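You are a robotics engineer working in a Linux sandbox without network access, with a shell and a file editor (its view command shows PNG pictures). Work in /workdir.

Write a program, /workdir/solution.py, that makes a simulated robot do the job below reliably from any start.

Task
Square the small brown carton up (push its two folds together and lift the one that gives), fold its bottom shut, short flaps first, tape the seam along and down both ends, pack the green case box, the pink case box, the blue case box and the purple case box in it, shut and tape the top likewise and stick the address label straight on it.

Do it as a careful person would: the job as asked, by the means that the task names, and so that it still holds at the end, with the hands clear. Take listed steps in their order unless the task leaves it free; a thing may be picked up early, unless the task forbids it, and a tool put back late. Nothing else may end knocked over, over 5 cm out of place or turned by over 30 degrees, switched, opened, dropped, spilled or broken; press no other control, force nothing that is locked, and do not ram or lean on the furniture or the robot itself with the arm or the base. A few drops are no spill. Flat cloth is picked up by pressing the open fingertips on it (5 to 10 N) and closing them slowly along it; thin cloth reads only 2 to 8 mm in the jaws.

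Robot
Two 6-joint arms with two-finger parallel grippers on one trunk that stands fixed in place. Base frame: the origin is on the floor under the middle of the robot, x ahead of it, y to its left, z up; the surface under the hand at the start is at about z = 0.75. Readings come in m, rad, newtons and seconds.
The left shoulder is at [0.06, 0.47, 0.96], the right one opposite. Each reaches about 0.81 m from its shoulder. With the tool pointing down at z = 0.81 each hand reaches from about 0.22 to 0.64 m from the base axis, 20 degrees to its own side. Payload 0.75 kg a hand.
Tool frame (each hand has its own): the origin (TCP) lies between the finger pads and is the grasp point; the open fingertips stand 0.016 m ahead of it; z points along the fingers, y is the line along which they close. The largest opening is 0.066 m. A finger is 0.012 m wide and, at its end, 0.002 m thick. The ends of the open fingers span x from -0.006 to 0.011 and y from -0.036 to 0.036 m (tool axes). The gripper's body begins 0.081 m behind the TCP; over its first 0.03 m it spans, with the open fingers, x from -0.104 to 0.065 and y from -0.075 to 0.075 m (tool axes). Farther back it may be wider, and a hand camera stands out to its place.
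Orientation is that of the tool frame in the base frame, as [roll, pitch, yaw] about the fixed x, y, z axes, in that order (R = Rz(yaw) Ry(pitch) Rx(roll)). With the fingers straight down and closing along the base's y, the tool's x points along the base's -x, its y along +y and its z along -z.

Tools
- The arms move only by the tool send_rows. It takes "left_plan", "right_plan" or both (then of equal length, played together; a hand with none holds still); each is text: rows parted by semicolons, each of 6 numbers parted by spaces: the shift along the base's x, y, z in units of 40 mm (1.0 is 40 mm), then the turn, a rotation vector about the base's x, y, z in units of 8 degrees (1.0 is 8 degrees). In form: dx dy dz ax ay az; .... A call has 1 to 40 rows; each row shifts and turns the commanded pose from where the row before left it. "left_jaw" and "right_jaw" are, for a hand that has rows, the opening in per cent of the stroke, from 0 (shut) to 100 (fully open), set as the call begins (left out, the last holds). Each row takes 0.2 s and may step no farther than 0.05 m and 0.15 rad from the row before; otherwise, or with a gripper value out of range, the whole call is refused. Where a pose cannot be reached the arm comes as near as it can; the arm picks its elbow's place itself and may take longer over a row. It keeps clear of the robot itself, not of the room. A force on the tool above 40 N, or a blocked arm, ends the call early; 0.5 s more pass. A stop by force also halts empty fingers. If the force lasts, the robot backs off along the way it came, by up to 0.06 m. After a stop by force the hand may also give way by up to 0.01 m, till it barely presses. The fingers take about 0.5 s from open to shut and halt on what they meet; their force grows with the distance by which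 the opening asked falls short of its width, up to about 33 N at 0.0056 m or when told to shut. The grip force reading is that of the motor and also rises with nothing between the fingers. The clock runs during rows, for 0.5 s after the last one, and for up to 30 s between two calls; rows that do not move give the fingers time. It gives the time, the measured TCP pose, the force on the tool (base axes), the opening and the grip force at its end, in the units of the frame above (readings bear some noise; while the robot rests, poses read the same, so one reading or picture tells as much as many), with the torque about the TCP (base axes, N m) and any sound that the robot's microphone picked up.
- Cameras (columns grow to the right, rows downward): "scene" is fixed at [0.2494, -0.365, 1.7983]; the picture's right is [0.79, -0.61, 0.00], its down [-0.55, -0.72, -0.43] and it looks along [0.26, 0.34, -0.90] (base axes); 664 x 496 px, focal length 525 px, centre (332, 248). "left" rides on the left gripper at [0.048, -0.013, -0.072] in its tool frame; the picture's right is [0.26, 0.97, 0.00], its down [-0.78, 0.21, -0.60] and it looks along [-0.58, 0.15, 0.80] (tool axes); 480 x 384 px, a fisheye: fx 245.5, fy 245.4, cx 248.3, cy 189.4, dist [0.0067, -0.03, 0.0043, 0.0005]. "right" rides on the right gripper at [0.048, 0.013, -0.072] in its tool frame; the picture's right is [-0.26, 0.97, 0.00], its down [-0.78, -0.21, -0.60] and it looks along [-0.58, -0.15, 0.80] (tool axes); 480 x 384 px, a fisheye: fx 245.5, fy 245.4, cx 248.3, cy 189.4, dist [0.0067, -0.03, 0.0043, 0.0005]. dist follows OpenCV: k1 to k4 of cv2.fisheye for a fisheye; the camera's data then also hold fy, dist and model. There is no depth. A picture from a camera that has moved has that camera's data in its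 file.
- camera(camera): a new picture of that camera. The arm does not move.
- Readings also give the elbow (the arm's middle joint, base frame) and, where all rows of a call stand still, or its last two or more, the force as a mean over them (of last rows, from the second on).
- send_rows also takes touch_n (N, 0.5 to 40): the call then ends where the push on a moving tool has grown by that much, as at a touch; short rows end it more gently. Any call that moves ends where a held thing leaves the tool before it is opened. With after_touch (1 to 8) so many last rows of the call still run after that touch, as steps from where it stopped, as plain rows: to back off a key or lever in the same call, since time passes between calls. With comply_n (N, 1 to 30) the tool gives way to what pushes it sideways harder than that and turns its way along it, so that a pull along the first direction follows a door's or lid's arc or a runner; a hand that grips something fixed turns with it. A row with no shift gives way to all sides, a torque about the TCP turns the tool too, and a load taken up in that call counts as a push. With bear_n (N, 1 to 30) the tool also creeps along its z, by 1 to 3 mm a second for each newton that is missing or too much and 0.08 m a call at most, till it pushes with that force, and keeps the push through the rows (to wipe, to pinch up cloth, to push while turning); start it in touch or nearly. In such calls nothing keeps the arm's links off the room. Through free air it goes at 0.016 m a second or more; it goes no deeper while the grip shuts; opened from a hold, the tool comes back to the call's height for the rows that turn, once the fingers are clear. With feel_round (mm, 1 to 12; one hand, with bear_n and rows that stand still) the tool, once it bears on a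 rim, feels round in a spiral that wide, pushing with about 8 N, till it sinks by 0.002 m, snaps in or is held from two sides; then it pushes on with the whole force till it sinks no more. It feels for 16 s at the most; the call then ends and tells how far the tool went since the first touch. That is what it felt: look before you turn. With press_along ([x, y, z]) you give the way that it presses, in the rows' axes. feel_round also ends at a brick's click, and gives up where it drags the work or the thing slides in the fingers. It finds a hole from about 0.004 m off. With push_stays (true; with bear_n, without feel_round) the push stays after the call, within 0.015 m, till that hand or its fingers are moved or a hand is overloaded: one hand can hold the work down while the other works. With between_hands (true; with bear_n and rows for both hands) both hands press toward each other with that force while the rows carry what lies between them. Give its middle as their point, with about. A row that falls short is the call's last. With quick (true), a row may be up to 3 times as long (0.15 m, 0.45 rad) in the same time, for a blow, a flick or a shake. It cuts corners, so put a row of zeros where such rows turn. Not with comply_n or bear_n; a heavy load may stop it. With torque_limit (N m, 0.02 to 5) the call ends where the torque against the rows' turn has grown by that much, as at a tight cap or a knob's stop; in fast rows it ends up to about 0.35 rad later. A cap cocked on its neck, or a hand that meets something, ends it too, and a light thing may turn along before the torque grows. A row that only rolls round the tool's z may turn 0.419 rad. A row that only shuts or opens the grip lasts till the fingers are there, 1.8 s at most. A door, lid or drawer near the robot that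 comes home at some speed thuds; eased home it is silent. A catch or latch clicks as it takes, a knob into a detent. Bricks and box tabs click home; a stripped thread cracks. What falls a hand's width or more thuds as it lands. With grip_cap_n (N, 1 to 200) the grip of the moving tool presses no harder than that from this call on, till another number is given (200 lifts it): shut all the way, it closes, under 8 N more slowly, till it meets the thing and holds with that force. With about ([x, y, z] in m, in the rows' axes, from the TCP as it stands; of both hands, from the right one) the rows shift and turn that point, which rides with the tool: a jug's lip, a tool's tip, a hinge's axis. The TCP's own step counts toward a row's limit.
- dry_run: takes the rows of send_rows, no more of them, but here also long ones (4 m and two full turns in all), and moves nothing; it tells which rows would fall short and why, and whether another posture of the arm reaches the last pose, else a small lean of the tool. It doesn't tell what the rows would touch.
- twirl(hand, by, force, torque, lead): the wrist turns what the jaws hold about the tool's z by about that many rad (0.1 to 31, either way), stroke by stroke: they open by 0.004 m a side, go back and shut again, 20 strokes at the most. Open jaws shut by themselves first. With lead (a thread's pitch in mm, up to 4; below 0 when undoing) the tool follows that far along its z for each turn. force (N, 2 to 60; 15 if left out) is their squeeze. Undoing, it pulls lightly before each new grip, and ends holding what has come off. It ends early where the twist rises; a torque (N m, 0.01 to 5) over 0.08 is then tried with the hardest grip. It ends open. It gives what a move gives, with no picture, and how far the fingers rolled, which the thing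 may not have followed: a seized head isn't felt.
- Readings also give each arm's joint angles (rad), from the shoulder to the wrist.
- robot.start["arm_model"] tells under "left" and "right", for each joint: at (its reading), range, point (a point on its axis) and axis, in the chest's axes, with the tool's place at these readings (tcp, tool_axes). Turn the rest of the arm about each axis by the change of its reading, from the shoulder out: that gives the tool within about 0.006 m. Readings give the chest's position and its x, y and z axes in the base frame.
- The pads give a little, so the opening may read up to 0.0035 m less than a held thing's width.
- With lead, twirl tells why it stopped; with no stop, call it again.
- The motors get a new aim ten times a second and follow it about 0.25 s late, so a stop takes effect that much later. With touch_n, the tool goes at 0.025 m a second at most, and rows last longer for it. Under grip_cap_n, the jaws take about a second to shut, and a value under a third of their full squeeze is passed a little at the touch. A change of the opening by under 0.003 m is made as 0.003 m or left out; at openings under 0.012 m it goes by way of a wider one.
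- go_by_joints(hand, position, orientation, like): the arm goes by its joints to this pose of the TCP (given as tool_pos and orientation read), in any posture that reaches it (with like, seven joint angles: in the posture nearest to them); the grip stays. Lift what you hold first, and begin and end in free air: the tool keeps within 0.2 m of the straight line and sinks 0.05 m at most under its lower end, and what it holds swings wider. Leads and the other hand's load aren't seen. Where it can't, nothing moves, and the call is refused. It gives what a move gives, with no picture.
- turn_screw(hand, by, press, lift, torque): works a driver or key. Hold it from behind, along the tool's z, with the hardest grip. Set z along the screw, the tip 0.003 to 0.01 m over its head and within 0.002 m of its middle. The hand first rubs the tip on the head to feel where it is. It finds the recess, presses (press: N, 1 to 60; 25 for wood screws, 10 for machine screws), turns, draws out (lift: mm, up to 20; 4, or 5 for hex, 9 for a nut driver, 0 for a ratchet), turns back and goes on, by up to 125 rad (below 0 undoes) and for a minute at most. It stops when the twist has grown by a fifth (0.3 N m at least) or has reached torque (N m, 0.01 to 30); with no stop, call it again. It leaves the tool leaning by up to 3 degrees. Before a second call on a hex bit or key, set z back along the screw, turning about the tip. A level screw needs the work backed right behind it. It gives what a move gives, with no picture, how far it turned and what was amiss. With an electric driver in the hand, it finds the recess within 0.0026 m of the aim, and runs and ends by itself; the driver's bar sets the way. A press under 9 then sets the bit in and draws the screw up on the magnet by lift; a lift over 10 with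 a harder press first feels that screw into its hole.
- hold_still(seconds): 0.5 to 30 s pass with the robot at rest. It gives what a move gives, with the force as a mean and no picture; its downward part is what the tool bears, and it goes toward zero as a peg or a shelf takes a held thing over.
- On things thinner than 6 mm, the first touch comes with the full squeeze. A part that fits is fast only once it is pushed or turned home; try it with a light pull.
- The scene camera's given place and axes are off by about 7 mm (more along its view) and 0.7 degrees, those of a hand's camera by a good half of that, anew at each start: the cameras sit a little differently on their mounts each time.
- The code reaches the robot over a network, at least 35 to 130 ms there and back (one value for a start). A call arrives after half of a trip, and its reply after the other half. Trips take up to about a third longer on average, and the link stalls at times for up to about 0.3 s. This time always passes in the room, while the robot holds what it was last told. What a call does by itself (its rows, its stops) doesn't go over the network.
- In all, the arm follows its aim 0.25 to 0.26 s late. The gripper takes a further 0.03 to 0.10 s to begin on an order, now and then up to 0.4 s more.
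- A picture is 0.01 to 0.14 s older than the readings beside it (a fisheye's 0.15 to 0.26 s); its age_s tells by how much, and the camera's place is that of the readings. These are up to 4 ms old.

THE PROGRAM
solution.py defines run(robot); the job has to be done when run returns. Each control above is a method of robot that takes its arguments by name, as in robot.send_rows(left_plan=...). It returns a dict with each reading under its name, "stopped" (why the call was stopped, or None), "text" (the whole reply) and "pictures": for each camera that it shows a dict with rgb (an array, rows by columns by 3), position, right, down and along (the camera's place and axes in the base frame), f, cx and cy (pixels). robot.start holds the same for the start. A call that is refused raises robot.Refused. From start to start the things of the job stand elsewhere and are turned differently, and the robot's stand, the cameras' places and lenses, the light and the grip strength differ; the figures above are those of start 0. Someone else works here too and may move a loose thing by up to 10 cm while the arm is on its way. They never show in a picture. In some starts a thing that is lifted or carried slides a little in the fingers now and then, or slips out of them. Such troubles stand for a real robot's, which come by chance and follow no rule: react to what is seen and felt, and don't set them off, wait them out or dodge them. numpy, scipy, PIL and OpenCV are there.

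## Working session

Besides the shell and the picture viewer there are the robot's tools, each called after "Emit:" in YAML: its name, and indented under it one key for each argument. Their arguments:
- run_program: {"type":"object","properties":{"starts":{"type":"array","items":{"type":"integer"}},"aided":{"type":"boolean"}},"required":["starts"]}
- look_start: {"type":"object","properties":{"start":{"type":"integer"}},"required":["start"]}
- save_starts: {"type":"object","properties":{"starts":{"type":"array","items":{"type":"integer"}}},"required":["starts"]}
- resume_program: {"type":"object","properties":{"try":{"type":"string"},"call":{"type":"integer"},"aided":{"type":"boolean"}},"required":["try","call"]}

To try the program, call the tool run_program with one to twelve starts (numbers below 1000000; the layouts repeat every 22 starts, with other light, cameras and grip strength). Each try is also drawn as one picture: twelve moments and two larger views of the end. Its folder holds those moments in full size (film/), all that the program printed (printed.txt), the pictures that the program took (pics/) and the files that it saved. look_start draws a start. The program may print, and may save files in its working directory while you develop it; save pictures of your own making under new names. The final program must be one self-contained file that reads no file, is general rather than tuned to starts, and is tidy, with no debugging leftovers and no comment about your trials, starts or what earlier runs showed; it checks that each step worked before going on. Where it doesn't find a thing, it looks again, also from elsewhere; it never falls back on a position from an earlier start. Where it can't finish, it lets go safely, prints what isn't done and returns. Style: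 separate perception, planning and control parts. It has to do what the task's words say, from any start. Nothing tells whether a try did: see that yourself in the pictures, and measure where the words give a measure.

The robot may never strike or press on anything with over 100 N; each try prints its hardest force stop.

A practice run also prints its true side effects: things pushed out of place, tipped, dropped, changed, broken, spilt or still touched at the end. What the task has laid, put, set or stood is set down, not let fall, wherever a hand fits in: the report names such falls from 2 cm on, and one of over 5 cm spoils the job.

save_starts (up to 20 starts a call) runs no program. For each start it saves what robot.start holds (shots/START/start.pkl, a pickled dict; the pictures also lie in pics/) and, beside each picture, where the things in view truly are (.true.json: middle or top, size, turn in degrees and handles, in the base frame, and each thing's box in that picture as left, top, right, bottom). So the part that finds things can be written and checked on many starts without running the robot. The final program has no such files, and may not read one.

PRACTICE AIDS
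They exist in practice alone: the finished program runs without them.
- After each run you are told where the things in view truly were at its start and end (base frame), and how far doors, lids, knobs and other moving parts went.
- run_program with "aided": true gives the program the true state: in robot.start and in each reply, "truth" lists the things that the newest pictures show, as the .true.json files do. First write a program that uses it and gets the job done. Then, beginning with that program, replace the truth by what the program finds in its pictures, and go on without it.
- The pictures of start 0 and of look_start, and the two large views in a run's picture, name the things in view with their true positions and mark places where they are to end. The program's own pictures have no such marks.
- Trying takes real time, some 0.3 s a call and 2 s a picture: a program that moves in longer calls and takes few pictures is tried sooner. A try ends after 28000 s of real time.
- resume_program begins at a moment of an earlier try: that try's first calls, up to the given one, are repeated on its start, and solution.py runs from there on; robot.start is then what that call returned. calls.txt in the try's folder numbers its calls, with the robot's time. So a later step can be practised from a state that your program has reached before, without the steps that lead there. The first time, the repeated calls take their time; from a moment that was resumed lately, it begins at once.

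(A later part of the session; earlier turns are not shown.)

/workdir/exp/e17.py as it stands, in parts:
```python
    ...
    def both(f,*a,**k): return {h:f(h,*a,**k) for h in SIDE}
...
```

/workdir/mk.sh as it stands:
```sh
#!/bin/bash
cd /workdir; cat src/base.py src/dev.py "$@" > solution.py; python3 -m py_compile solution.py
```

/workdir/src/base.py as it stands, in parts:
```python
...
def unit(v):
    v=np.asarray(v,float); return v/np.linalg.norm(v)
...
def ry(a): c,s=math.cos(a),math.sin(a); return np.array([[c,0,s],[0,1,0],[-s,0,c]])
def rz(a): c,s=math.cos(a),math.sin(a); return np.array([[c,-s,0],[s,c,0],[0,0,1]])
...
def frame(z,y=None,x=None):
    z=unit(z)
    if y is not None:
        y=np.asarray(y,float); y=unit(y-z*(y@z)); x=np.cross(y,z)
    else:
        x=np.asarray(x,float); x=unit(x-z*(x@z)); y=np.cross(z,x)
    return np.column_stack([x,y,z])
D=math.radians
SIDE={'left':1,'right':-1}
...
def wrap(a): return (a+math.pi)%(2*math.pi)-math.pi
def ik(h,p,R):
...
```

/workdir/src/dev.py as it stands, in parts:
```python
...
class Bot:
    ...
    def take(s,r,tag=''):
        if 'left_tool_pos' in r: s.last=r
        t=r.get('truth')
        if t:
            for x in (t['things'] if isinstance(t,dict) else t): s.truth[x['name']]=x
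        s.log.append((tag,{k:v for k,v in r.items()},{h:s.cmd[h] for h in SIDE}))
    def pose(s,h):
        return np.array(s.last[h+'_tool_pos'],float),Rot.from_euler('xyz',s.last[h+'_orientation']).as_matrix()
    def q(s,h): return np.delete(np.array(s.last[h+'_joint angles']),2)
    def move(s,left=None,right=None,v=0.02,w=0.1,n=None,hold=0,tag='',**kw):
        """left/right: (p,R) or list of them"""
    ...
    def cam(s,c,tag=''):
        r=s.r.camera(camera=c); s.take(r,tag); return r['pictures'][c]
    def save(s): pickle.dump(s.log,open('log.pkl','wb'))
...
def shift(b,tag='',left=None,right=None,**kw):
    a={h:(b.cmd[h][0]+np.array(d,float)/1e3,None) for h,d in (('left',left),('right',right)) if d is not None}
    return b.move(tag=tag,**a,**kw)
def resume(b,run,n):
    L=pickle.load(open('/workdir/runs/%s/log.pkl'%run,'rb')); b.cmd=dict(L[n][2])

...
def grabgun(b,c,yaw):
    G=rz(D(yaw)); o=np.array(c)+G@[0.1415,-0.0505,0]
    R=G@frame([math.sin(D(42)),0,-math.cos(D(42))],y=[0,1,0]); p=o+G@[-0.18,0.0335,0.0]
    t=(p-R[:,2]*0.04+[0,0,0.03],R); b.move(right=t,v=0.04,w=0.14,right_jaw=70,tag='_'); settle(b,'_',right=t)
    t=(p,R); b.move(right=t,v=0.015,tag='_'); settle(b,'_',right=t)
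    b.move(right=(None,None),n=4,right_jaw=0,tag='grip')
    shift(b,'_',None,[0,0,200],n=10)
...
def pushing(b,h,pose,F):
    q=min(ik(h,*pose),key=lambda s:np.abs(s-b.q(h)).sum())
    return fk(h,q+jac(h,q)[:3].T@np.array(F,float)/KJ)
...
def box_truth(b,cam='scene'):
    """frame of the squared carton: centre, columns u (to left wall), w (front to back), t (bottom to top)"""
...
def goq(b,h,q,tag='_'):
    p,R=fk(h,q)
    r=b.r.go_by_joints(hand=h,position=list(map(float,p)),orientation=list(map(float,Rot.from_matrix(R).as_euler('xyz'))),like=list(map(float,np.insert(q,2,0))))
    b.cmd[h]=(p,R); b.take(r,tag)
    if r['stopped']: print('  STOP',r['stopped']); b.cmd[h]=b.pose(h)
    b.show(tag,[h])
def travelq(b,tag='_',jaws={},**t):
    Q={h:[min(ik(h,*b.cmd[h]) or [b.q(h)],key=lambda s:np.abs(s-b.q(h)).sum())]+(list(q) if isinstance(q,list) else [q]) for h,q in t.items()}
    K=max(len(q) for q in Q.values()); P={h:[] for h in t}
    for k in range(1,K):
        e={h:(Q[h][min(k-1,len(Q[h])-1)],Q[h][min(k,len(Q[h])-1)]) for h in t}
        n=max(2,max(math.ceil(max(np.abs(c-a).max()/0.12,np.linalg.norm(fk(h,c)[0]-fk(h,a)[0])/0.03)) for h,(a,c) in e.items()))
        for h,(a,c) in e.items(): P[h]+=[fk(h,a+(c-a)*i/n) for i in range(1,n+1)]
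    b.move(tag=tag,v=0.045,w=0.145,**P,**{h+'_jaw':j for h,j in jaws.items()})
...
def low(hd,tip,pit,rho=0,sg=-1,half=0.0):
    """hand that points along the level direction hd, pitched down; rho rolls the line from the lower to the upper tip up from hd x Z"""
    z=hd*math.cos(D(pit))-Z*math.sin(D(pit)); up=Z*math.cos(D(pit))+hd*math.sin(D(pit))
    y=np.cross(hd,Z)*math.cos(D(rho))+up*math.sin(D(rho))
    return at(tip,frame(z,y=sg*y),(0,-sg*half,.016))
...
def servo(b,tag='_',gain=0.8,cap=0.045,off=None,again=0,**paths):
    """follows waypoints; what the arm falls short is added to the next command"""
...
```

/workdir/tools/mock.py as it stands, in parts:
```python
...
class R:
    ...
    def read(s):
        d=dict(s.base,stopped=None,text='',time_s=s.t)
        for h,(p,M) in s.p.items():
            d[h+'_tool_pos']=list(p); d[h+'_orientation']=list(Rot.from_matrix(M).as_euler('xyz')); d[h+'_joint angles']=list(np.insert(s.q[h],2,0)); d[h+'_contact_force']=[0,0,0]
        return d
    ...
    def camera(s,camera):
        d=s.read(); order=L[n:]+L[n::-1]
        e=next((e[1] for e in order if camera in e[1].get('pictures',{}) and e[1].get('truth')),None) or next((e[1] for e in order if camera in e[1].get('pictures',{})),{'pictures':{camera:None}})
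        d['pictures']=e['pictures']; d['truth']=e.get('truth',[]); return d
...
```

View /workdir/runs/038_start1/film.png

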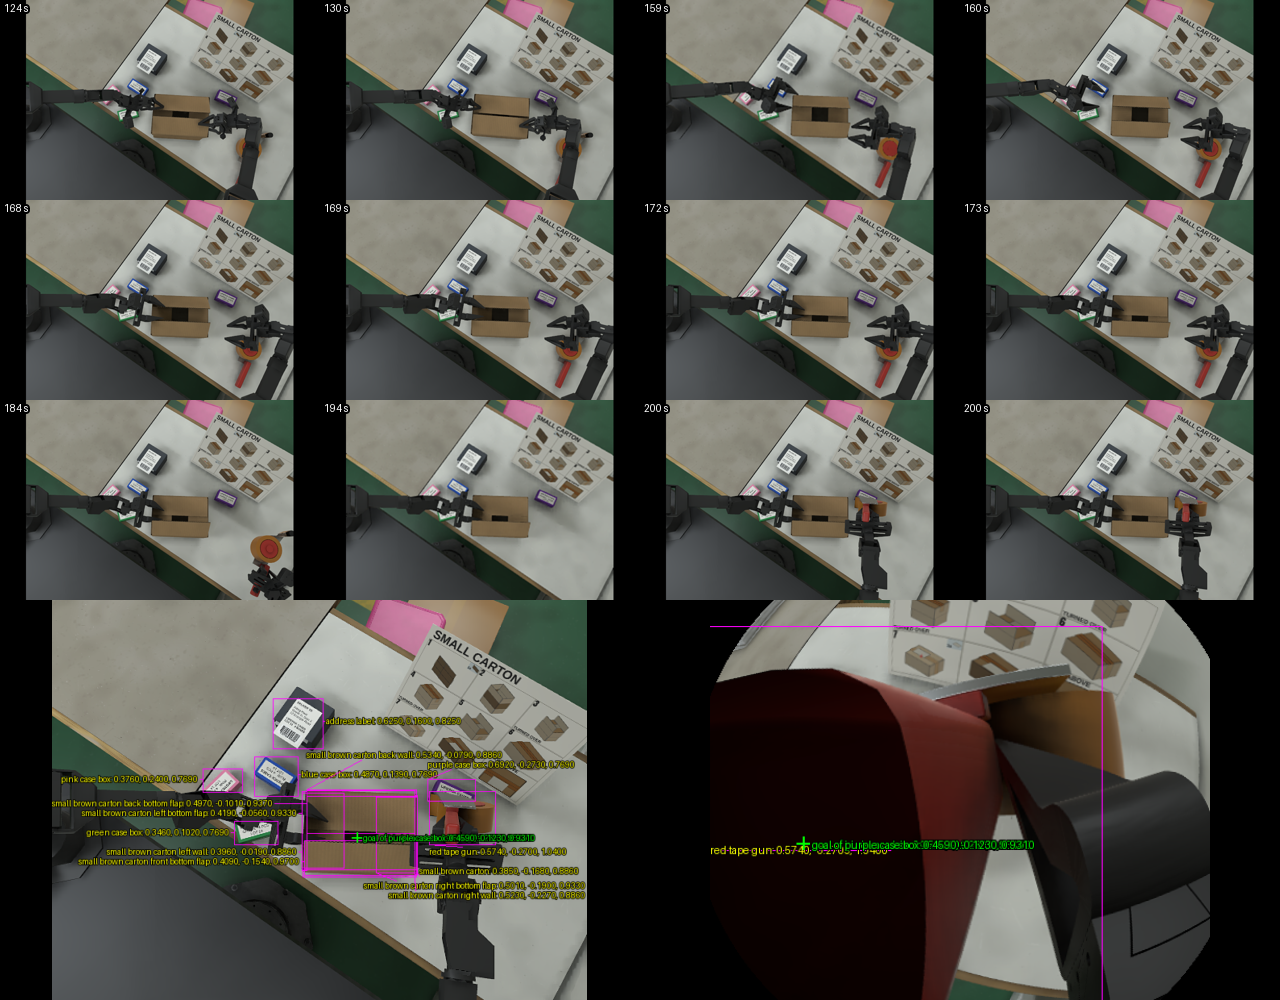

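```bash
cd /workdir && tail -22 runs/038_start1/calls.txt | cut -c1-150; cat runs/038_start1/printed.txt; ls view; cat tools/mock.py tools/pics.py tools/geo.py tools/T.py; cat shots/1/pics/*scene*.true.json | python3 -c "
import json,sys
t=json.load(sys.stdin)
for x in (t['things'] if isinstance(t,dict) else t): print(x)"
```

```text
119 169.1 s camera
120 170.3 s send_rows
121 170.3 s camera
122 171.5 s send_rows
123 171.6 s camera
124 172.8 s send_rows
125 172.8 s camera
126 175.4 s go_by_joints
127 176.6 s send_rows
128 177.6 s send_rows
129 179.1 s send_rows
130 179.9 s send_rows
131 181.7 s send_rows
132 184.3 s send_rows
133 184.4 s camera
134 185.9 s send_rows
135 194.5 s send_rows
136 198.0 s send_rows
137 198.0 s camera
138 199.6 s send_rows
139 200.4 s send_rows
140 200.4 s camera
  STOP stopped in row 3 (right hand): the held thing left the tool; the commanded pose is now the measured one
g34    #1 t126 | L 438 -29 952 e(0 0 0) r(0 0 0) F(0 2 4) g33.8 | R 475 -226 951 e(0 0 0) r(0 0 0) F(3 -1 6) g33.5 
  STOP stopped in row 3 (right hand): the held thing left the tool; the commanded pose is now the measured one
g28    #2 t128 | L 437 -28 950 e(0 0 0) r(0 0 0) F(-1 1 4) g28.4 | R 474 -228 948 e(0 0 0) r(0 0 0) F(-5 -2 -1) g24.8 
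g22    #3 t130 | L 436 -25 947 e(3 -6 31) r(-3 -2 0) F(4 -7 10) g21.2 | R 473 -227 949 e(0 9 19) r(4 -3 2) F(5 2 12) g25.2 
   K [ 462 -126  887] psi 29 t [ 0.   -0.01 -1.  ] th [89.6] bb78 fb69 lb96 lt0 rb92 rt0
r45    #9 t156 | L 471 -10 961 e(10 2 39) r(-2 -3 2) F(5 -1 14) g63.7 | R 443 -238 961 e(-1 8 21) r(2 0 0) F(4 2 18) g63.4 
lift   #11 t158 | L err(0 -2 -9) off(-4 -1 17) F(3 -2 -4) g66 | R err(0 1 -6) off(1 -2 11) F(-2 0 -6) g66
out    #13 t160 | L err(-1 -1 7) off(-2 3 5) F(7 -8 -3) g66 | R err(0 1 8) off(1 -1 -3) F(-14 2 -2) g66
   K [ 460 -123  886] psi 31 t [ 0.  0. -1.] th [89.6] bb44 fb39 lb86 lt0 rb87 rt0
over   #17 t165 | L err(0 -1 1) off(-1 -2 -4) F(-6 7 2) g59
g60    #18 t167 | L 418 -57 1007 e(2 0 10) r(1 -1 1) F(1 0 2) g59.0 
   K [ 460 -123  886] psi 31 t [ 0.  0. -1.] th [89.6] bb44 bt0 fb39 lb86 lt0 rb87
g46    #20 t168 | L 418 -57 1002 e(2 0 19) r(0 -1 1) F(3 -3 8) g45.7 
   K [ 460 -123  886] psi 31 t [ 0.  0. -1.] th [89.7] bb45 bt0 fb39 lb86 lt0 rb87
g34    #22 t169 | L 418 -58 998 e(2 -1 32) r(-1 -1 1) F(-1 0 14) g32.4 
   K [ 460 -124  886] psi 31 t [-0.  0. -1.] th [89.7] bb47 bt1 fb41 lb86 lt0 rb87
g26    #24 t170 | L 417 -59 979 e(1 -2 32) r(-1 -1 1) F(0 0 13) g24.8 
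   K [ 466 -119  886] psi 31 t [-0.  0. -1.] th [89.7] bb62 fb41 ft1 lb88 lt0 rb88
g26    #26 t172 | L 418 -56 946 e(2 0 19) r(0 -1 1) F(2 -2 8) g26.3 
   K [ 459 -123  886] psi 31 t [-0.  0. -1.] th [89.6] bb85 bt0 fb40 lb89 lt0 rb89
press  #28 t173 | L 414 -54 943 e(3 -4 44) r(-2 -4 0) F(-2 4 17) g36.4 
   K [ 459 -123  886] psi 31 t [-0.  0. -1.] th [89.6] bb90 bt0 fb40 lb90 lt0 rb90
togun  #30 t175 | R 462 -522 918 e(0 2 -11) r(1 2 1) F(9 -1 -1) g65.9 
grip   #35 t182 | R 464 -522 779 e(-4 1 -3) r(0 1 1) F(-6 2 4) g22.0 
  T  gun [0.501, -0.504, 0.953] y4 t4
32.1
toA    #39 t198 | R 543 -256 1151 e(2 2 -17) r(0 2 -1) F(2 0 -2) g22.3 
  T  gun [0.578, -0.274, 1.129] y-19 t110
pre    #42 t200 | R err(1 0 -12) off(-1 0 20) F(5 2 -3) g22
  T  gun [0.574, -0.27, 1.04] y-6 t111
model centre [ 0.5525 -0.2776  1.032 ] [ 27.   6.  93. 169. -37.  -4.]
a.png
b.png
"""kinematic stand-in: python3 tools/mock.py RUN LOGINDEX  (runs solution.py; truth and pictures are frozen from that log entry on)"""
import sys,pickle,glob,os,numpy as np
from scipy.spatial.transform import Rotation as Rot
G={}; exec(open('/workdir/src/base.py').read(),G)
L=pickle.load(open(glob.glob('/workdir/runs/%s*/log.pkl'%sys.argv[1])[0],'rb')); n=int(sys.argv[2]); n%=len(L)
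class Refused(Exception): pass
class R:
    Refused=Refused
    def __init__(s):
        s.base=dict(next(e[1] for e in L[n::-1] if 'left_tool_pos' in e[1]))
        s.p={h:(np.array(s.base[h+'_tool_pos']),Rot.from_euler('xyz',s.base[h+'_orientation']).as_matrix()) for h in G['SIDE']}
        s.q={h:np.delete(np.array(s.base[h+'_joint angles']),2) for h in s.p}; s.t=0; s.start=s.read(); s.start['pictures']=L[0][1].get('pictures',{})
    def read(s):
        d=dict(s.base,stopped=None,text='',time_s=s.t)
        for h,(p,M) in s.p.items():
            d[h+'_tool_pos']=list(p); d[h+'_orientation']=list(Rot.from_matrix(M).as_euler('xyz')); d[h+'_joint angles']=list(np.insert(s.q[h],2,0)); d[h+'_contact_force']=[0,0,0]
        return d
    def send_rows(s,**k):
        for h in s.p:
            if h+'_plan' not in k: continue
            rows=[np.array(r.split(),float) for r in k[h+'_plan'].split(';')]; assert len(rows)<=40; bad=0
            for r in rows:
                d=r[:3]*.04; w=np.radians(r[3:]*8); assert np.linalg.norm(d)<=.05 and np.linalg.norm(w)<=.15,(d,w)
                s.p[h]=(s.p[h][0]+d,Rot.from_rotvec(w).as_matrix()@s.p[h][1]); S=G['ik'](h,*s.p[h])
                if S:
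                    q=min(S,key=lambda q:np.abs(q-s.q[h]).sum())
                    if np.abs(q-s.q[h]).max()>0.6: print('   !! jump',h,np.degrees(s.q[h]).astype(int),np.degrees(q).astype(int))
                    s.q[h]=q
                else: bad+=1
            if bad: print('   !! out of reach',h,bad,'of',len(rows),np.degrees(s.q[h]).astype(int))
        s.t+=.2*len(rows)+.5; return s.read()
    def go_by_joints(s,hand,position,orientation,like=None):
        s.p[hand]=(np.array(position),Rot.from_euler('xyz',orientation).as_matrix()); S=G['ik'](hand,*s.p[hand]); q0=s.q[hand] if like is None else np.delete(like,2)
        s.q[hand]=min(S,key=lambda q:np.abs(q-q0).sum()); return s.read()
    def hold_still(s,seconds): return s.read()
    def camera(s,camera):
        d=s.read(); order=L[n:]+L[n::-1]
        e=next((e[1] for e in order if camera in e[1].get('pictures',{}) and e[1].get('truth')),None) or next((e[1] for e in order if camera in e[1].get('pictures',{})),{'pictures':{camera:None}})
        d['pictures']=e['pictures']; d['truth']=e.get('truth',[]); return d
os.makedirs('/tmp/mock',exist_ok=True); os.chdir('/tmp/mock')
import runpy; runpy.run_path('/workdir/solution.py')['run'](R())
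import sys,glob
sys.path.insert(0,'/workdir/tools')
from sheet import sheet
# pics.py run cols scale filter [slice]
fs=sorted(glob.glob('/workdir/runs/%s*/pics/*%s.png'%(sys.argv[1],sys.argv[4] if len(sys.argv)>4 else '')))
fs=[f for f in fs if '/000_' not in f]
if len(sys.argv)>5: fs=eval('fs[%s]'%sys.argv[5]) if ':' in sys.argv[5] else [fs[int(i)] for i in sys.argv[5].split(',')]
from PIL import Image
ims=[Image.open(f).convert('RGB') for f in fs]
if any(i.width>500 for i in ims): ims=[i if i.width>500 else i.resize((620,496),Image.BICUBIC) for i in ims]
sheet(ims,'/workdir/view/a.png',int(sys.argv[2]),float(sys.argv[3]),[f.split('/')[-1][:-4] for f in fs])
exec(open('/workdir/src/base.py').read()); exec(open('/workdir/src/dev.py').read())
def finger_pts(g,sd):
    P=[]
    for d in np.linspace(0,0.086,30):
        yi=g/2+0.087*d; yo=g/2+0.002+0.384*min(d,0.062); xw=0.006+0.287*min(d,0.07)
        for y in np.linspace(yi,yo,3):
            for x in np.linspace(-xw,xw,5): P.append((x,sd*y,0.016-d))
    return np.array(P)
def blk(x,y,z,k=7): return np.array([(a,b,c) for a in np.linspace(*x,k) for b in np.linspace(*y,k) for c in np.linspace(*z,k)])
def parts(g):
    return {'f+':finger_pts(g,1),'f-':finger_pts(g,-1),'rail':blk((-.025,.025),(-.075,.075),(-.07,-.10),9),'eye':blk((.025,.065),(-.028,.028),(-.07,-.10)),'d405':blk((-.11,-.04),(-.03,.03),(-.10,-.145)),'wrist':blk((-.03,.03),(-.03,.03),(-.1,-.22))}
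def sweep(pose,g,c,s,n,which):
    """angle ranges (deg, about the flap's hinge) that the hand's parts take up in the flap's swept room; c = body centre"""
    e,lat,half,hw,hz={'L':(s,n,.12,.082,.047),'R':(-s,n,.12,.082,.047),'N':(n,s,.085,.119,.0505),'F':(-n,s,.085,.119,.0505)}[which]
    o={}
    for k,P in parts(g).items():
        W=pose[0]+P@pose[1].T-(c+e*half+Z*hz); a=-W@e; z=W[:,2]; r=np.hypot(a,z); m=(np.abs(W@lat)<hw)&(r<.086)
        if m.any():
            ph=np.degrees(np.arctan2(a,z))[m]; o[k]=(round(ph.min()),round((ph+np.degrees(np.arcsin(np.minimum(1,.0035/r[m])))).max()),round(r[m][ph.argmax()]*1e3),round(r[m].min()*1e3))
    return o
import sys,json,pickle,glob,os
sys.path.insert(0,'/workdir/tools')
for f in ['base','cam']: exec(open(f'/workdir/src/{f}.py').read())
from PIL import Image
from sheet import sheet
np.set_printoptions(precision=4,suppress=True,linewidth=170)
def loadpic(path):
    d=json.load(open(path[:-4]+'.json')); d['rgb']=np.asarray(Image.open(path).convert('RGB')); return d
def truth(s):
    T={}
    for k in (s%22,s%22+22,s):
      for c in ['scene','left','right']:
        f=f'/workdir/shots/{k}/pics/000_{c}.true.json'
        if os.path.exists(f):
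          for t in json.load(open(f))['things']: T[t['name']]=t
    return T
def draw(v,segs,img=None,scale=2,col=(255,0,0)):
    if img is None: img=cv2.resize(v.rgb,None,fx=scale,fy=scale,interpolation=cv2.INTER_CUBIC)
    for a,b in segs:
        P=np.linspace(a,b,12)
        if (((P-v.t)@v.R)[:,2]<0.005).any(): continue
        uv=(v.project(P)+0.5)*scale-0.5
        cv2.polylines(img,[np.round(uv*8).astype(np.int32)],False,col,1,cv2.LINE_AA,3)
    return img
def boxsegs(c,size,yaw,top=True):
    R=rz(D(yaw)); h=np.array(size)/2
    P=[np.array(c)+R@(h*[a,b,1]) for a,b in [(1,1),(1,-1),(-1,-1),(-1,1)]]
    return [(P[i],P[(i+1)%4]) for i in range(4)]
def rectify(v,origin,ex,ey,xr,yr,res=0.0005,grid=0.01):
    xs=np.arange(xr[0],xr[1],res); ys=np.arange(yr[1],yr[0],-res)
    X,Y=np.meshgrid(xs,ys); P=np.array(origin)+X[...,None]*np.array(ex)+Y[...,None]*np.array(ey)
    uv=v.project(P).astype(np.float32); im=cv2.remap(v.rgb,uv[...,0],uv[...,1],cv2.INTER_CUBIC)
    if grid:
        o=im.copy()
        for x in np.arange(math.ceil(xr[0]/grid)*grid,xr[1],grid):
            i=int(round((x-xr[0])/res)); big=round(x/grid)%5==0; cv2.line(o,(i,0),(i,len(ys)),(0,0,255) if big else (0,255,255),1)
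            if big: cv2.putText(im,'%d'%round(x*1e3),(i+2,24),0,0.4,(0,0,255));cv2.putText(o,'%d'%round(x*1e3),(i+2,24),0,0.4,(0,0,255))
        for y in np.arange(math.ceil(yr[0]/grid)*grid,yr[1],grid):
            j=int(round((yr[1]-y)/res)); big=round(y/grid)%5==0; cv2.line(o,(0,j),(len(xs),j),(0,0,255) if big else (0,255,255),1)
            if big: cv2.putText(im,'%d'%round(y*1e3),(2,j-2),0,0.4,(0,0,255));cv2.putText(o,'%d'%round(y*1e3),(2,j-2),0,0.4,(0,0,255))
        im=cv2.addWeighted(im,0.75,o,0.25,0)
    return im
{'name': 'green case box', 'centre': [0.346, 0.102, 0.769], 'size': [0.1, 0.054, 0.038], 'yaw': -41.0, 'tilt': 0, 'foot_top_z': [0.75, 0.788], 'box': [226, 263, 281, 303]}
{'name': 'small brown carton inside', 'top': [0.435, -0.085, 0.838], 'size': [0.228, 0.158], 'yaw': -90.0}
{'name': 'pink case box', 'centre': [0.376, 0.24, 0.769], 'size': [0.1, 0.054, 0.038], 'yaw': 170.0, 'tilt': 0, 'foot_top_z': [0.75, 0.788], 'box': [190, 209, 236, 262]}
{'name': 'blue case box', 'centre': [0.487, 0.139, 0.769], 'size': [0.1, 0.054, 0.038], 'yaw': 90.0, 'tilt': 0, 'foot_top_z': [0.75, 0.788], 'box': [251, 194, 305, 243]}
{'name': 'purple case box', 'centre': [0.692, -0.273, 0.769], 'size': [0.1, 0.054, 0.038], 'yaw': -83.0, 'tilt': 0, 'foot_top_z': [0.75, 0.788], 'box': [466, 222, 525, 268]}
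{'name': 'address label', 'centre': [0.625, 0.16, 0.825], 'size': [0.076, 0.114, 0.0], 'yaw': -90.0, 'tilt': 0, 'foot_top_z': [0.824, 0.826], 'box': [274, 122, 336, 184]}
{'name': 'small brown carton back bottom flap', 'centre': [0.386, -0.255, 0.762], 'handles': [[0.351, -0.294, 0.762]], 'moves': 'turns', 'axis': [0.0, -1.0, 0.0], 'pivot': [0.429, -0.255, 0.762], 'now': 0.0, 'shut_open': [90.0, 0.0], 'box': [350, 325, 471, 416]}
{'name': 'small brown carton front bottom flap', 'centre': [0.386, -0.085, 0.752], 'handles': [[0.351, -0.046, 0.752]], 'moves': 'turns', 'axis': [0.0, 1.0, 0.0], 'pivot': [0.429, -0.085, 0.752], 'now': 0.0, 'shut_open': [90.0, 0.0], 'box': [282, 303, 356, 349]}
{'name': 'small brown carton back wall', 'centre': [0.48, -0.255, 0.762], 'moves': 'turns', 'axis': [-1.0, 0.0, 0.0], 'pivot': [0.48, -0.375, 0.76], 'now': 178.0, 'shut_open': [90.0, 0.0], 'box': [378, 272, 498, 380]}
{'name': 'small brown carton left bottom flap', 'centre': [0.39, -0.05, 0.759], 'handles': [[0.355, -0.077, 0.76]], 'moves': 'turns', 'axis': [0.0, -1.0, 0.03], 'pivot': [0.433, -0.05, 0.759], 'now': 0.0, 'shut_open': [90.0, 0.0], 'box': [283, 268, 360, 346]}
{'name': 'small brown carton left wall', 'centre': [0.48, -0.05, 0.759], 'moves': 'turns', 'axis': [-1.0, 0.0, 0.0], 'pivot': [0.48, -0.135, 0.76], 'now': 2.0, 'shut_open': [90.0, 0.0], 'box': [305, 231, 397, 303]}
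{'name': 'small brown carton back top flap', 'centre': [0.574, -0.255, 0.762], 'handles': [[0.609, -0.255, 0.762]], 'moves': 'turns', 'axis': [0.0, 1.0, 0.0], 'pivot': [0.531, -0.255, 0.762], 'now': 0.0, 'shut_open': [90.0, 0.0], 'box': [400, 240, 518, 336]}
{'name': 'small brown carton front top flap', 'centre': [0.574, -0.085, 0.752], 'handles': [[0.609, -0.085, 0.752]], 'moves': 'turns', 'axis': [0.0, -1.0, 0.0], 'pivot': [0.531, -0.085, 0.752], 'now': 0.0, 'shut_open': [90.0, 0.0], 'box': [353, 199, 420, 273]}
{'name': 'small brown carton left top flap', 'centre': [0.57, -0.05, 0.759], 'handles': [[0.605, -0.05, 0.759]], 'moves': 'turns', 'axis': [0.0, 1.0, -0.03], 'pivot': [0.527, -0.05, 0.759], 'now': 0.0, 'shut_open': [90.0, 0.0], 'box': [331, 200, 417, 273]}
{'name': 'red tape gun', 'centre': [0.499, -0.503, 0.779], 'size': [0.307, 0.125, 0.058], 'yaw': 5.0, 'tilt': 0, 'foot_top_z': [0.75, 0.808], 'handles': [[0.407, -0.528, 0.779]], 'box': [518, 329, 614, 467]}
{'name': 'label feeder', 'centre': [0.651, 0.16, 0.787], 'size': [0.12, 0.118, 0.075], 'yaw': -90.0, 'tilt': 0, 'foot_top_z': [0.75, 0.825], 'box': [275, 107, 351, 188]}
```

```bash
cd /workdir && sed -n 106,116p runs/038_start1/calls.txt; cat > exp/e24.py <<'EOF'
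def run(robot):
    b=Bot(robot); resume(b,'038_start1',14)
    c=np.array([0.460,-0.123,0.886]); s=rz(D(31))@Y; n=np.cross(Z,s)
    P=lambda a,nn,z: c+s*a/1e3+n*nn/1e3+Z*(0.0505+z/1e3)
    def onflap(sd,a,r,ph,gap=0):
        t=3.5+gap; ph=D(ph)
        return P(a,sd*(85-r*math.sin(ph)+t*math.cos(ph)),r*math.cos(ph)+t*math.sin(ph))
    nrm=lambda sd,ph: -sd*n*math.cos(D(ph))-Z*math.sin(D(ph))
    R=lambda tip: low(rz(D(-10))@s,tip,55,180,1,0)
    L=lambda tip,p=50,g=56: low(rz(D(-8))@-s,tip+n*(g/2e3+0.002),p,180,1,0)
    b.move(tag='_',right_jaw=0,left_jaw=56/.66,right=[(b.cmd['right'][0]+Z*0.07,None),R(onflap(1,-90,80,39,50))],left=[(b.cmd['left'][0]+Z*0.08,None),L(onflap(-1,130,110,44,40))])
    o=servo(b,'pre',again=1,right=R(onflap(1,-40,64,39,10)))
    b.move(tag='near',v=0.01,right=[pushing(b,'right',R(onflap(1,-40,64,ph,2)),nrm(1,ph)*6) for ph in (39,50,60,70,80,90)]+[pushing(b,'right',R(onflap(1,-40,64,90)),-Z*20)])
    box_truth(b)
    o=servo(b,'pre',again=1,left=L(onflap(-1,80,60,44,10)))
    b.move(tag='far',v=0.01,left=[pushing(b,'left',L(onflap(-1,80,60,ph)),nrm(-1,ph)*6) for ph in (44,52,60,70,80,90)]+[pushing(b,'left',L(onflap(-1,80,60,90)),-Z*20)])
    box_truth(b)
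    b.move(tag='low',left=[pushing(b,'left',L(onflap(-1,80,60,90),p),-Z*20) for p in (42,34,26)])
    shift(b,'_',None,[0,0,120],n=5,right_jaw=70)
    box_truth(b)
    b.save()
EOF
./mk.sh exp/e24.py; python3 tools/mock.py 038 14 | grep '!!\|rror'
```

```text
106 156.9 s send_rows
107 157.7 s send_rows
108 159.0 s send_rows
109 160.3 s send_rows
110 160.4 s camera
111 162.8 s send_rows
112 164.3 s send_rows
113 165.1 s send_rows
114 166.6 s send_rows
115 166.6 s camera
116 167.8 s send_rows
```

Emit:
resume_program:
  try: "038_start1"
  call: 110
  aided: true

```text
start 1: the program ran to its end; ended at 178 s after 12 calls; force stops 0; side effects: order carton is still touched; order carton left bottom is still touched; order carton front bottom is still touched; picture: runs/039_start1/film.png
truly, at the start (base frame, m): green case box middle [0.346, 0.102, 0.769], turned -41.0 degrees; small brown carton inside top [0.435, -0.085, 0.838], turned -90.0 degrees; pink case box middle [0.376, 0.24, 0.769], turned 170.0 degrees; blue case box middle [0.487, 0.139, 0.769], turned 90.0 degrees; purple case box middle [0.692, -0.273, 0.769], turned -83.0 degrees; address label middle [0.625, 0.16, 0.825], turned -90.0 degrees; small brown carton back bottom flap middle [0.386, -0.255, 0.762], turned to 0.0 degrees (shut 90.0, open 0.0); small brown carton front bottom flap middle [0.386, -0.085, 0.752], turned to 0.0 degrees (shut 90.0, open 0.0); small brown carton back wall middle [0.48, -0.255, 0.762], turned to 178.0 degrees (shut 90.0, open 0.0); small brown carton left bottom flap middle [0.39, -0.05, 0.759], turned to 0.0 degrees (shut 90.0, open 0.0); small brown carton left wall middle [0.48, -0.05, 0.759], turned to 2.0 degrees (shut 90.0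, open 0.0); small brown carton back top flap middle [0.574, -0.255, 0.762], turned to 0.0 degrees (shut 90.0, open 0.0); small brown carton front top flap middle [0.574, -0.085, 0.752], turned to 0.0 degrees (shut 90.0, open 0.0); small brown carton left top flap middle [0.57, -0.05, 0.759], turned to 0.0 degrees (shut 90.0, open 0.0); red tape gun middle [0.499, -0.503, 0.779], turned 5.0 degrees; label feeder middle [0.651, 0.16, 0.787], turned -90.0 degrees
truly, at the end (base frame, m): small brown carton middle [0.463, -0.14, 0.886], turned -46.0 degrees; green case box middle [0.346, 0.102, 0.769], turned -41.0 degrees; small brown carton inside top [0.526, -0.079, 0.931], turned -46.0 degrees; pink case box middle [0.376, 0.24, 0.769], turned 170.0 degrees; blue case box middle [0.487, 0.139, 0.769], turned 90.0 degrees; purple case box middle [0.692, -0.273, 0.769], turned -83.0 degrees; address label middle [0.625, 0.16, 0.825], turned -90.0 degrees; small brown carton left bottom flap middle [0.471, -0.022, 0.927], turned to 98.3 degrees (shut 90.0, open 0.0); small brown carton left wall middle [0.441, 0.009, 0.886], turned to 89.9 degrees (shut 90.0, open 0.0); small brown carton front bottom flap middle [0.483, -0.12, 0.97], turned to 40.5 degrees (shut 90.0, open 0.0); small brown carton right bottom flap middle [0.58, -0.136, 0.935], turned to 86.7 degrees (shut 90.0, open 0.0); small brown carton left top flap middle [0.442, 0.009, 0.796], turned to -0.0 degrees (shut 90.0, open 0.0); small brown carton back bottom flap middle [0.567, -0.04, 0.969], turned to 43.2 degrees (shut 90.0, open 0.0); small brown carton back wall middle [0.588, -0.019, 0.886], turned to 90.1 degrees (shut 90.0, open 0.0); small brown carton front top flap middle [0.46, -0.143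, 0.792], turned to -7.1 degrees (shut 90.0, open 0.0); small brown carton right wall middle [0.61, -0.167, 0.886], turned to 89.9 degrees (shut 90.0, open 0.0)
truly, parts that move: small brown carton back bottom flap turns from 90 (shut) to 0 (open) degrees: 0 at the start, 0 to 78.3 on the way, 43.2 at the end; small brown carton front bottom flap turns from 90 (shut) to 0 (open) degrees: 0 at the start, 0 to 69.8 on the way, 40.5 at the end; small brown carton back wall turns from 90 (shut) to 0 (open) degrees: 178 at the start, 88.8 to 178 on the way, 90.1 at the end; small brown carton left bottom flap turns from 90 (shut) to 0 (open) degrees: 0 at the start, 0 to 98.7 on the way, 98.3 at the end; small brown carton left wall turns from 90 (shut) to 0 (open) degrees: 2 at the start, 2 to 91.2 on the way, 89.9 at the end; small brown carton back top flap turns from 90 (shut) to 0 (open) degrees: 0 at the start, 0 to 0 on the way, 0 at the end; small brown carton front top flap turns from 90 (shut) to 0 (open) degrees: 0 at the start, -7.1 to 1.3 on the way, -7.1 at the end; small brown carton left top flap turns from 90 (shut) to 0 (open) degrees: 0 at the start, 0 to 0 on the way, -0 at the end
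pre    #3 t166 | R err(1 -1 2) off(-3 3 -10) F(4 0 4) g0
near   #4 t169 | R 464 -184 932 e(2 0 11) r(0 0 0) F(2 0 6) g0.0 
   K [512 -89 886] psi 40 t [ 0. -0. -1.] th [89.9] bb43 fb43 ft0 lb86 rb86 rt0
pre    #7 t171 | L err(1 -3 6) off(2 2 -6) F(0 0 3) g56
far    #8 t175 | L 406 -48 955 e(1 -8 52) r(-3 -3 0) F(1 -1 26) g57.2 
   K [513 -87 886] psi 40 t [ 0.  0. -1.] th [89.9] bb43 fb43 ft-1 lb97 lt0 rb86 rt0
low    #10 t177 | L 401 -45 943 e(-3 -9 45) r(-2 -3 -1) F(-7 5 18) g56.9 
   K [526 -79 886] psi 44 t [ 0.  0. -1.] th [89.9] bb43 fb40 ft-7 lb98 lt0 rb86
```

```bash
cd /workdir
sed -n 96,104p runs/038_start1/calls.txt; cat > exp/e24.py <<'EOF'
def run(robot):
    b=Bot(robot); resume(b,'038_start1',4)
    c=np.array([0.462,-0.126,0.886]); s=rz(D(29.5))@Y; n=np.cross(Z,s)
    P=lambda a,nn,z: c+s*a/1e3+n*nn/1e3+Z*(0.0505+z/1e3)
    def fork(h,a,r,z,p,rho,g,outer=False):
        e=s*SIDE[h]; m=-n*SIDE[h]; tip=c+e*a/1e3+m*(0.085-r/1e3)+Z*(0.0505+z/1e3)
        return low(rz(D(-6*(h=='left')))@-e,tip,p,180-rho,1,(g/2e3+0.001)*(-1 if outer else 1))
    def onflap(sd,a,r,ph,gap=0):
        t=3.5+gap; ph=D(ph)
        return P(a,sd*(85-r*math.sin(ph)+t*math.cos(ph)),r*math.cos(ph)+t*math.sin(ph))
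    nrm=lambda sd,ph: -sd*n*math.cos(D(ph))-Z*math.sin(D(ph))
    R=lambda tip: low(rz(D(-30))@s,tip,50,180,1,0)
    L=lambda tip,p=50,g=56: low(rz(D(-8))@-s,tip+n*(g/2e3+0.002),p,180,1,0)
    b.move(tag='open',n=4,right_jaw=100,left_jaw=40/.66,left=pushing(b,'left',fork('left',92,46,-5,30,100,40),[0,0,-22]),right=fork('right',92,44,4,30,90,66))
    b.move(tag='out',v=0.02,right=[fork('right',120,44,8,30,80,66),fork('right',165,44,20,30,70,66),fork('right',165,30,90,35,60,66)])
    box_truth(b)
    b.move(tag='_',right_jaw=0,right=[R(onflap(1,-60,80,30,60))])
    o=servo(b,'pre',again=1,right=R(onflap(1,0,62,36,12)))
    b.move(tag='near',v=0.01,right=[pushing(b,'right',R(onflap(1,0,62,ph,2)),nrm(1,ph)*6) for ph in (39,50,60,70,80,90)]+[pushing(b,'right',R(onflap(1,0,62,90)),-Z*20)])
    box_truth(b)
    b.move(tag='open',n=4,left_jaw=100,left=fork('left',92,44,4,30,90,66))
    b.move(tag='out',v=0.02,left=[fork('left',120,44,8,30,80,66),fork('left',165,44,20,30,70,66),fork('left',165,30,90,35,60,66)])
    box_truth(b)
    b.move(tag='_',left_jaw=56/.66,left=[L(onflap(-1,120,90,35,50))])
    o=servo(b,'pre',again=1,left=L(onflap(-1,80,60,40,12)))
    b.move(tag='far',v=0.01,left=[pushing(b,'left',L(onflap(-1,80,60,ph)),nrm(-1,ph)*6) for ph in (44,52,60,70,80,90)]+[pushing(b,'left',L(onflap(-1,80,60,90)),-Z*20)])
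    box_truth(b)
    b.move(tag='low',left=[pushing(b,'left',L(onflap(-1,80,60,90),p),-Z*20) for p in (42,34,26)])
    shift(b,'_',None,[0,0,120],n=5,right_jaw=70)
    box_truth(b)
    b.save()
EOF
./mk.sh exp/e24.py; python3 tools/mock.py 038 4 | grep '!!\|rror'
```

```text
96 125.0 s send_rows
97 126.5 s send_rows
98 127.8 s send_rows
99 129.5 s send_rows
100 129.5 s camera
101 150.1 s hold_still
102 151.1 s send_rows
103 152.0 s send_rows
104 153.0 s send_rows
```

Emit:
resume_program:
  try: "038_start1"
  call: 100
  aided: true

```text
start 1: the program ran to its end; ended at 158 s after 19 calls; force stops 0; side effects: order carton back bottom is still touched; order carton front bottom is still touched; picture: runs/040_start1/film.png
truly, at the start (base frame, m): green case box middle [0.346, 0.102, 0.769], turned -41.0 degrees; small brown carton inside top [0.435, -0.085, 0.838], turned -90.0 degrees; pink case box middle [0.376, 0.24, 0.769], turned 170.0 degrees; blue case box middle [0.487, 0.139, 0.769], turned 90.0 degrees; purple case box middle [0.692, -0.273, 0.769], turned -83.0 degrees; address label middle [0.625, 0.16, 0.825], turned -90.0 degrees; small brown carton back bottom flap middle [0.386, -0.255, 0.762], turned to 0.0 degrees (shut 90.0, open 0.0); small brown carton front bottom flap middle [0.386, -0.085, 0.752], turned to 0.0 degrees (shut 90.0, open 0.0); small brown carton back wall middle [0.48, -0.255, 0.762], turned to 178.0 degrees (shut 90.0, open 0.0); small brown carton left bottom flap middle [0.39, -0.05, 0.759], turned to 0.0 degrees (shut 90.0, open 0.0); small brown carton left wall middle [0.48, -0.05, 0.759], turned to 2.0 degrees (shut 90.0, open 0.0); small brown carton back top flap middle [0.574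, -0.255, 0.762], turned to 0.0 degrees (shut 90.0, open 0.0); small brown carton front top flap middle [0.574, -0.085, 0.752], turned to 0.0 degrees (shut 90.0, open 0.0); small brown carton left top flap middle [0.57, -0.05, 0.759], turned to 0.0 degrees (shut 90.0, open 0.0); red tape gun middle [0.499, -0.503, 0.779], turned 5.0 degrees; label feeder middle [0.651, 0.16, 0.787], turned -90.0 degrees
truly, at the end (base frame, m): small brown carton middle [0.403, -0.156, 0.885], turned -60.0 degrees; green case box middle [0.346, 0.102, 0.769], turned -41.0 degrees; small brown carton inside top [0.479, -0.113, 0.929], turned -60.0 degrees; pink case box middle [0.376, 0.24, 0.769], turned 170.0 degrees; blue case box middle [0.487, 0.139, 0.769], turned 90.0 degrees; purple case box middle [0.692, -0.273, 0.769], turned -83.0 degrees; address label middle [0.625, 0.16, 0.825], turned -90.0 degrees; small brown carton left bottom flap middle [0.44, -0.045, 0.931], turned to 90.0 degrees (shut 90.0, open 0.0); small brown carton left wall middle [0.418, -0.007, 0.884], turned to 89.8 degrees (shut 90.0, open 0.0); small brown carton front bottom flap middle [0.441, -0.135, 0.935], turned to 90.2 degrees (shut 90.0, open 0.0); small brown carton back bottom flap middle [0.517, -0.091, 0.934], turned to 90.3 degrees (shut 90.0, open 0.0); small brown carton right bottom flap middle [0.518, -0.181, 0.931], turned to 90.0 degrees (shut 90.0, open 0.0); small brown carton left top flap middle [0.417, -0.008, 0.794], turned to -0.0 degrees (shut 90.0, open 0.0); small brown carton back wall middle [0.554, -0.07, 0.883], turned to 90.2 degrees (shut 90.0, open 0.0); small brown carton right wall middle [0.539, -0.219, 0.884], turned to 89.8 degrees (shut 90.0, open 0.0);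 small brown carton front top flap middle [0.394, -0.161, 0.792], turned to -12.0 degrees (shut 90.0, open 0.0)
truly, parts that move: small brown carton back bottom flap turns from 90 (shut) to 0 (open) degrees: 0 at the start, 0 to 90.3 on the way, 90.3 at the end; small brown carton front bottom flap turns from 90 (shut) to 0 (open) degrees: 0 at the start, 0 to 90.3 on the way, 90.2 at the end; small brown carton back wall turns from 90 (shut) to 0 (open) degrees: 178 at the start, 89.5 to 178 on the way, 90.2 at the end; small brown carton left bottom flap turns from 90 (shut) to 0 (open) degrees: 0 at the start, 0 to 96 on the way, 90 at the end; small brown carton left wall turns from 90 (shut) to 0 (open) degrees: 2 at the start, 2 to 90.5 on the way, 89.8 at the end; small brown carton back top flap turns from 90 (shut) to 0 (open) degrees: 0 at the start, 0 to 6.7 on the way, 6.7 at the end; small brown carton front top flap turns from 90 (shut) to 0 (open) degrees: 0 at the start, -12 to 0 on the way, -12 at the end; small brown carton left top flap turns from 90 (shut) to 0 (open) degrees: 0 at the start, 0 to 0 on the way, -0 at the end
open   #1 t131 | L 439 -25 954 e(-1 -7 51) r(-4 -2 0) F(-8 5 20) g37.8 | R 471 -222 969 e(1 2 -9) r(-1 2 0) F(14 3 0) g65.9 
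out    #2 t133 | R 483 -301 1046 e(4 1 -14) r(0 3 -1) F(-2 1 -4) g65.9 
   K [ 464 -122  886] psi 29 t [-0.  0. -1.] th [90.5] bb67 bt6 fb37 lb96 lt0 rb88
pre    #6 t138 | R err(0 0 2) off(2 3 -4) F(-4 -3 0) g0
near   #7 t142 | R 442 -149 952 e(5 5 32) r(3 -2 -1) F(3 0 23) g0.0 
   K [ 467 -120  886] psi 29 t [-0. -0. -1.] th [89.9] bb68 fb90 ft-4 lb96 lt0 rb90
open   #9 t143 | L 453 -28 976 e(-1 1 -2) r(1 0 0) F(-6 6 0) g65.9 
out    #10 t146 | L 446 45 1046 e(1 -3 -14) r(2 1 0) F(-1 0 -6) g65.9 
   K [ 467 -119  886] psi 30 t [-0. -0. -1.] th [89.9] bb41 fb90 ft-4 lb90 rb90 rt0
pre    #14 t151 | L err(1 -1 5) off(-2 -3 -7) F(-2 3 2) g56
far    #15 t154 | L 418 -46 959 e(9 -4 56) r(-3 -5 0) F(5 -6 29) g55.4 
   K [ 467 -119  886] psi 30 t [-0. -0. -1.] th [89.9] bb90 fb90 ft-4 lb90 lt0 rb90
low    #17 t156 | L 411 -46 948 e(3 -8 50) r(-1 -4 -1) F(1 -3 18) g55.8 
   K [ 478 -113  884] psi 30 t [-0.01 -0.   -1.  ] th [89.8] bb90 fb90 ft-12 lb90 lt0 rb90
```

```bash
cd /workdir
cat >> src/dev.py <<'EOF'
def gun_truth(b,G0,cam='scene',show=True):
    """true gun frame (roller, axes) and the same in the right tool's frame"""
    from scipy.optimize import least_squares
    r=b.r.camera(camera=cam); b.take(r); t=[t for t in r.get('truth',[]) if 'gun' in t['name']]
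    if not t or 'handles' not in t[0]: print('   gun not seen',t); return None
    t=t[0]; v=unit(np.array(t['handles'][0])-t['centre'])
    def res(w):
        G=Rot.from_rotvec(w).as_matrix()@G0
        return np.r_[G@unit([-93.5,-17,0])-v,math.acos(G[2,2])-D(t['tilt']),0.5*math.hypot(G[0,0],G[1,0])*wrap(math.atan2(G[1,0],G[0,0])-D(t['yaw'])),0.01*w]
    G=Rot.from_rotvec(least_squares(res,np.zeros(3)).x).as_matrix()@G0; o=np.array(t['centre'])+G@[0.1415,-0.0505,0]
    p,R=b.pose('right'); Gt=R.T@G; ot=R.T@(o-p)
    if show: print('   gun roller',np.round(o*1e3).astype(int),'al %.0f tilt %d'%(math.degrees(math.asin(-G[2,0])),t['tilt']),'| in tool',np.round(ot*1e3).astype(int),'swing %.0f nod %.0f roll %.0f'%(math.degrees(math.atan2(-Gt[0,0],Gt[2,0])),math.degrees(math.asin(Gt[1,0])),math.degrees(math.asin(Gt[1,2]))),[x['name'] for x in r['truth'] if 'tape' in x['name'] and 'gun' not in x['name']])
    return o,G,ot,Gt
def gunaxes(s,al):
    gx=-(math.cos(D(al))*s+math.sin(D(al))*Z); gz=np.cross(Z,s)
    return np.column_stack([gx,np.cross(gz,gx),gz])
def holding(roller,G,ot,Gt):
    R=G@Gt.T; return (roller-R@ot,R)
EOF
cat > exp/e25.py <<'EOF'
def run(robot):
    b=Bot(robot); resume(b,'040_start1',19)
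    c=np.array([0.478,-0.113,0.884]); s=rz(D(30))@Y; n=np.cross(Z,s)
    P=lambda a,nn,z: c+s*a/1e3+n*nn/1e3+Z*(0.054+z/1e3)
    G=rz(D(5)); R=G@frame([math.sin(D(42)),0,-math.cos(D(42))],y=[0,1,0]); p=np.array([0.499,-0.503,0.779])+G@[-0.0385,-0.017,0]
    goq(b,'right',[q for q in ik('right',p+[0,0,0.15],R) if abs(q[5])<2][0],'togun')
    grabgun(b,[0.499,-0.503,0.779],5); gun_truth(b,G)
    shift(b,'_',None,[0,0,120],n=5); gun_truth(b,G)
    Gt=ry(D(-30))@np.column_stack([Z,Y,-X]); ot=Gt@[0.18,-0.0335,0]
    gp=lambda a,z,al: holding(P(a,0,z),gunaxes(s,al),ot,Gt)
    q1=[q for q in ik('right',*gp(-200,20,60)) if q[4]<0][0]
    travelq(b,'toA',right=[np.r_[D(-10),q1[1:]],q1])
    o,G,ot,Gt=gun_truth(b,gunaxes(s,60)) or (0,0,ot,Gt)
    for a,z,al in ((-170,-45,76),(-135,-45,76),(-135,0,60),(-120,12,45),(0,12,45),(0,12,30)):
        print(a,z,al,[np.degrees(q).astype(int) for q in ik('right',*gp(a,z,al))])
    b.save()
EOF
./mk.sh exp/e25.py; python3 tools/mock.py 040 19 | tail -14; tail -2 runs/040_start1/calls.txt
```

```text
togun  #1 t0 | R 462 -523 929 e(0 0 0) r(0 0 0) F(0 0 0) g45.7 
grip   #6 t5 | R 462 -523 779 e(0 0 0) r(0 0 0) F(0 0 0) g45.7 
   gun not seen []
   gun not seen []
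toA    #11 t21 | R 548 -233 1131 e(0 0 0) r(0 0 0) F(0 0 0) g45.7 
   gun not seen []
-170 -45 76 [array([ 27,  16,  71, 167, -61,  -3])]
-135 -45 76 [array([ 32,  16,  71, 165, -62,   1])]
-135 0 60 [array([  44,   19,   63,  -34,   73, -171]), array([ 44,  19,  63, 145, -73,   8])]
-120 12 45 [array([  55,   26,   59,  -50,   81, -165]), array([ 55,  26,  59, 129, -81,  14])]
0 12 45 []
0 12 30 []
118 157.7 s send_rows
119 157.7 s camera
```

```bash
cd /workdir && python3 - <<'EOF'
s=open('exp/e25.py').read()
i=s.index("    for a,z,al in ((-170")
s=s[:i]+'''    off={}
    def go(a,z,al,tag,**k):
        servo(b,tag,off=off,right=gp(a,z,al),**k); g=gun_truth(b,gunaxes(s,al))
        if g: print('      a,n,z',np.round([(g[0]-P(0,0,0))@e*1e3 for e in (s,n,Z)]))
        return g
    g=go(-175,-45,78,'pre',again=1)
    if g: o,G,ot,Gt=g
    go(-150,-45,78,'near',again=1)
    for a,z,al in ((-135,-45,78),(-120,-45,78),(-115,-30,76),(-115,-10,70),(-112,0,62),(-100,0,55),(-80,0,48),(-50,0,45)):
        go(a,z,al,'go',gain=0,v=0.01)
    b.cam('left'); b.cam('right')
    b.save()
'''
open('exp/e25.py','w').write(s)
EOF
./mk.sh exp/e25.py; python3 tools/mock.py 040 19 | grep '!!\|rror'
```

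```text
(no output)
```

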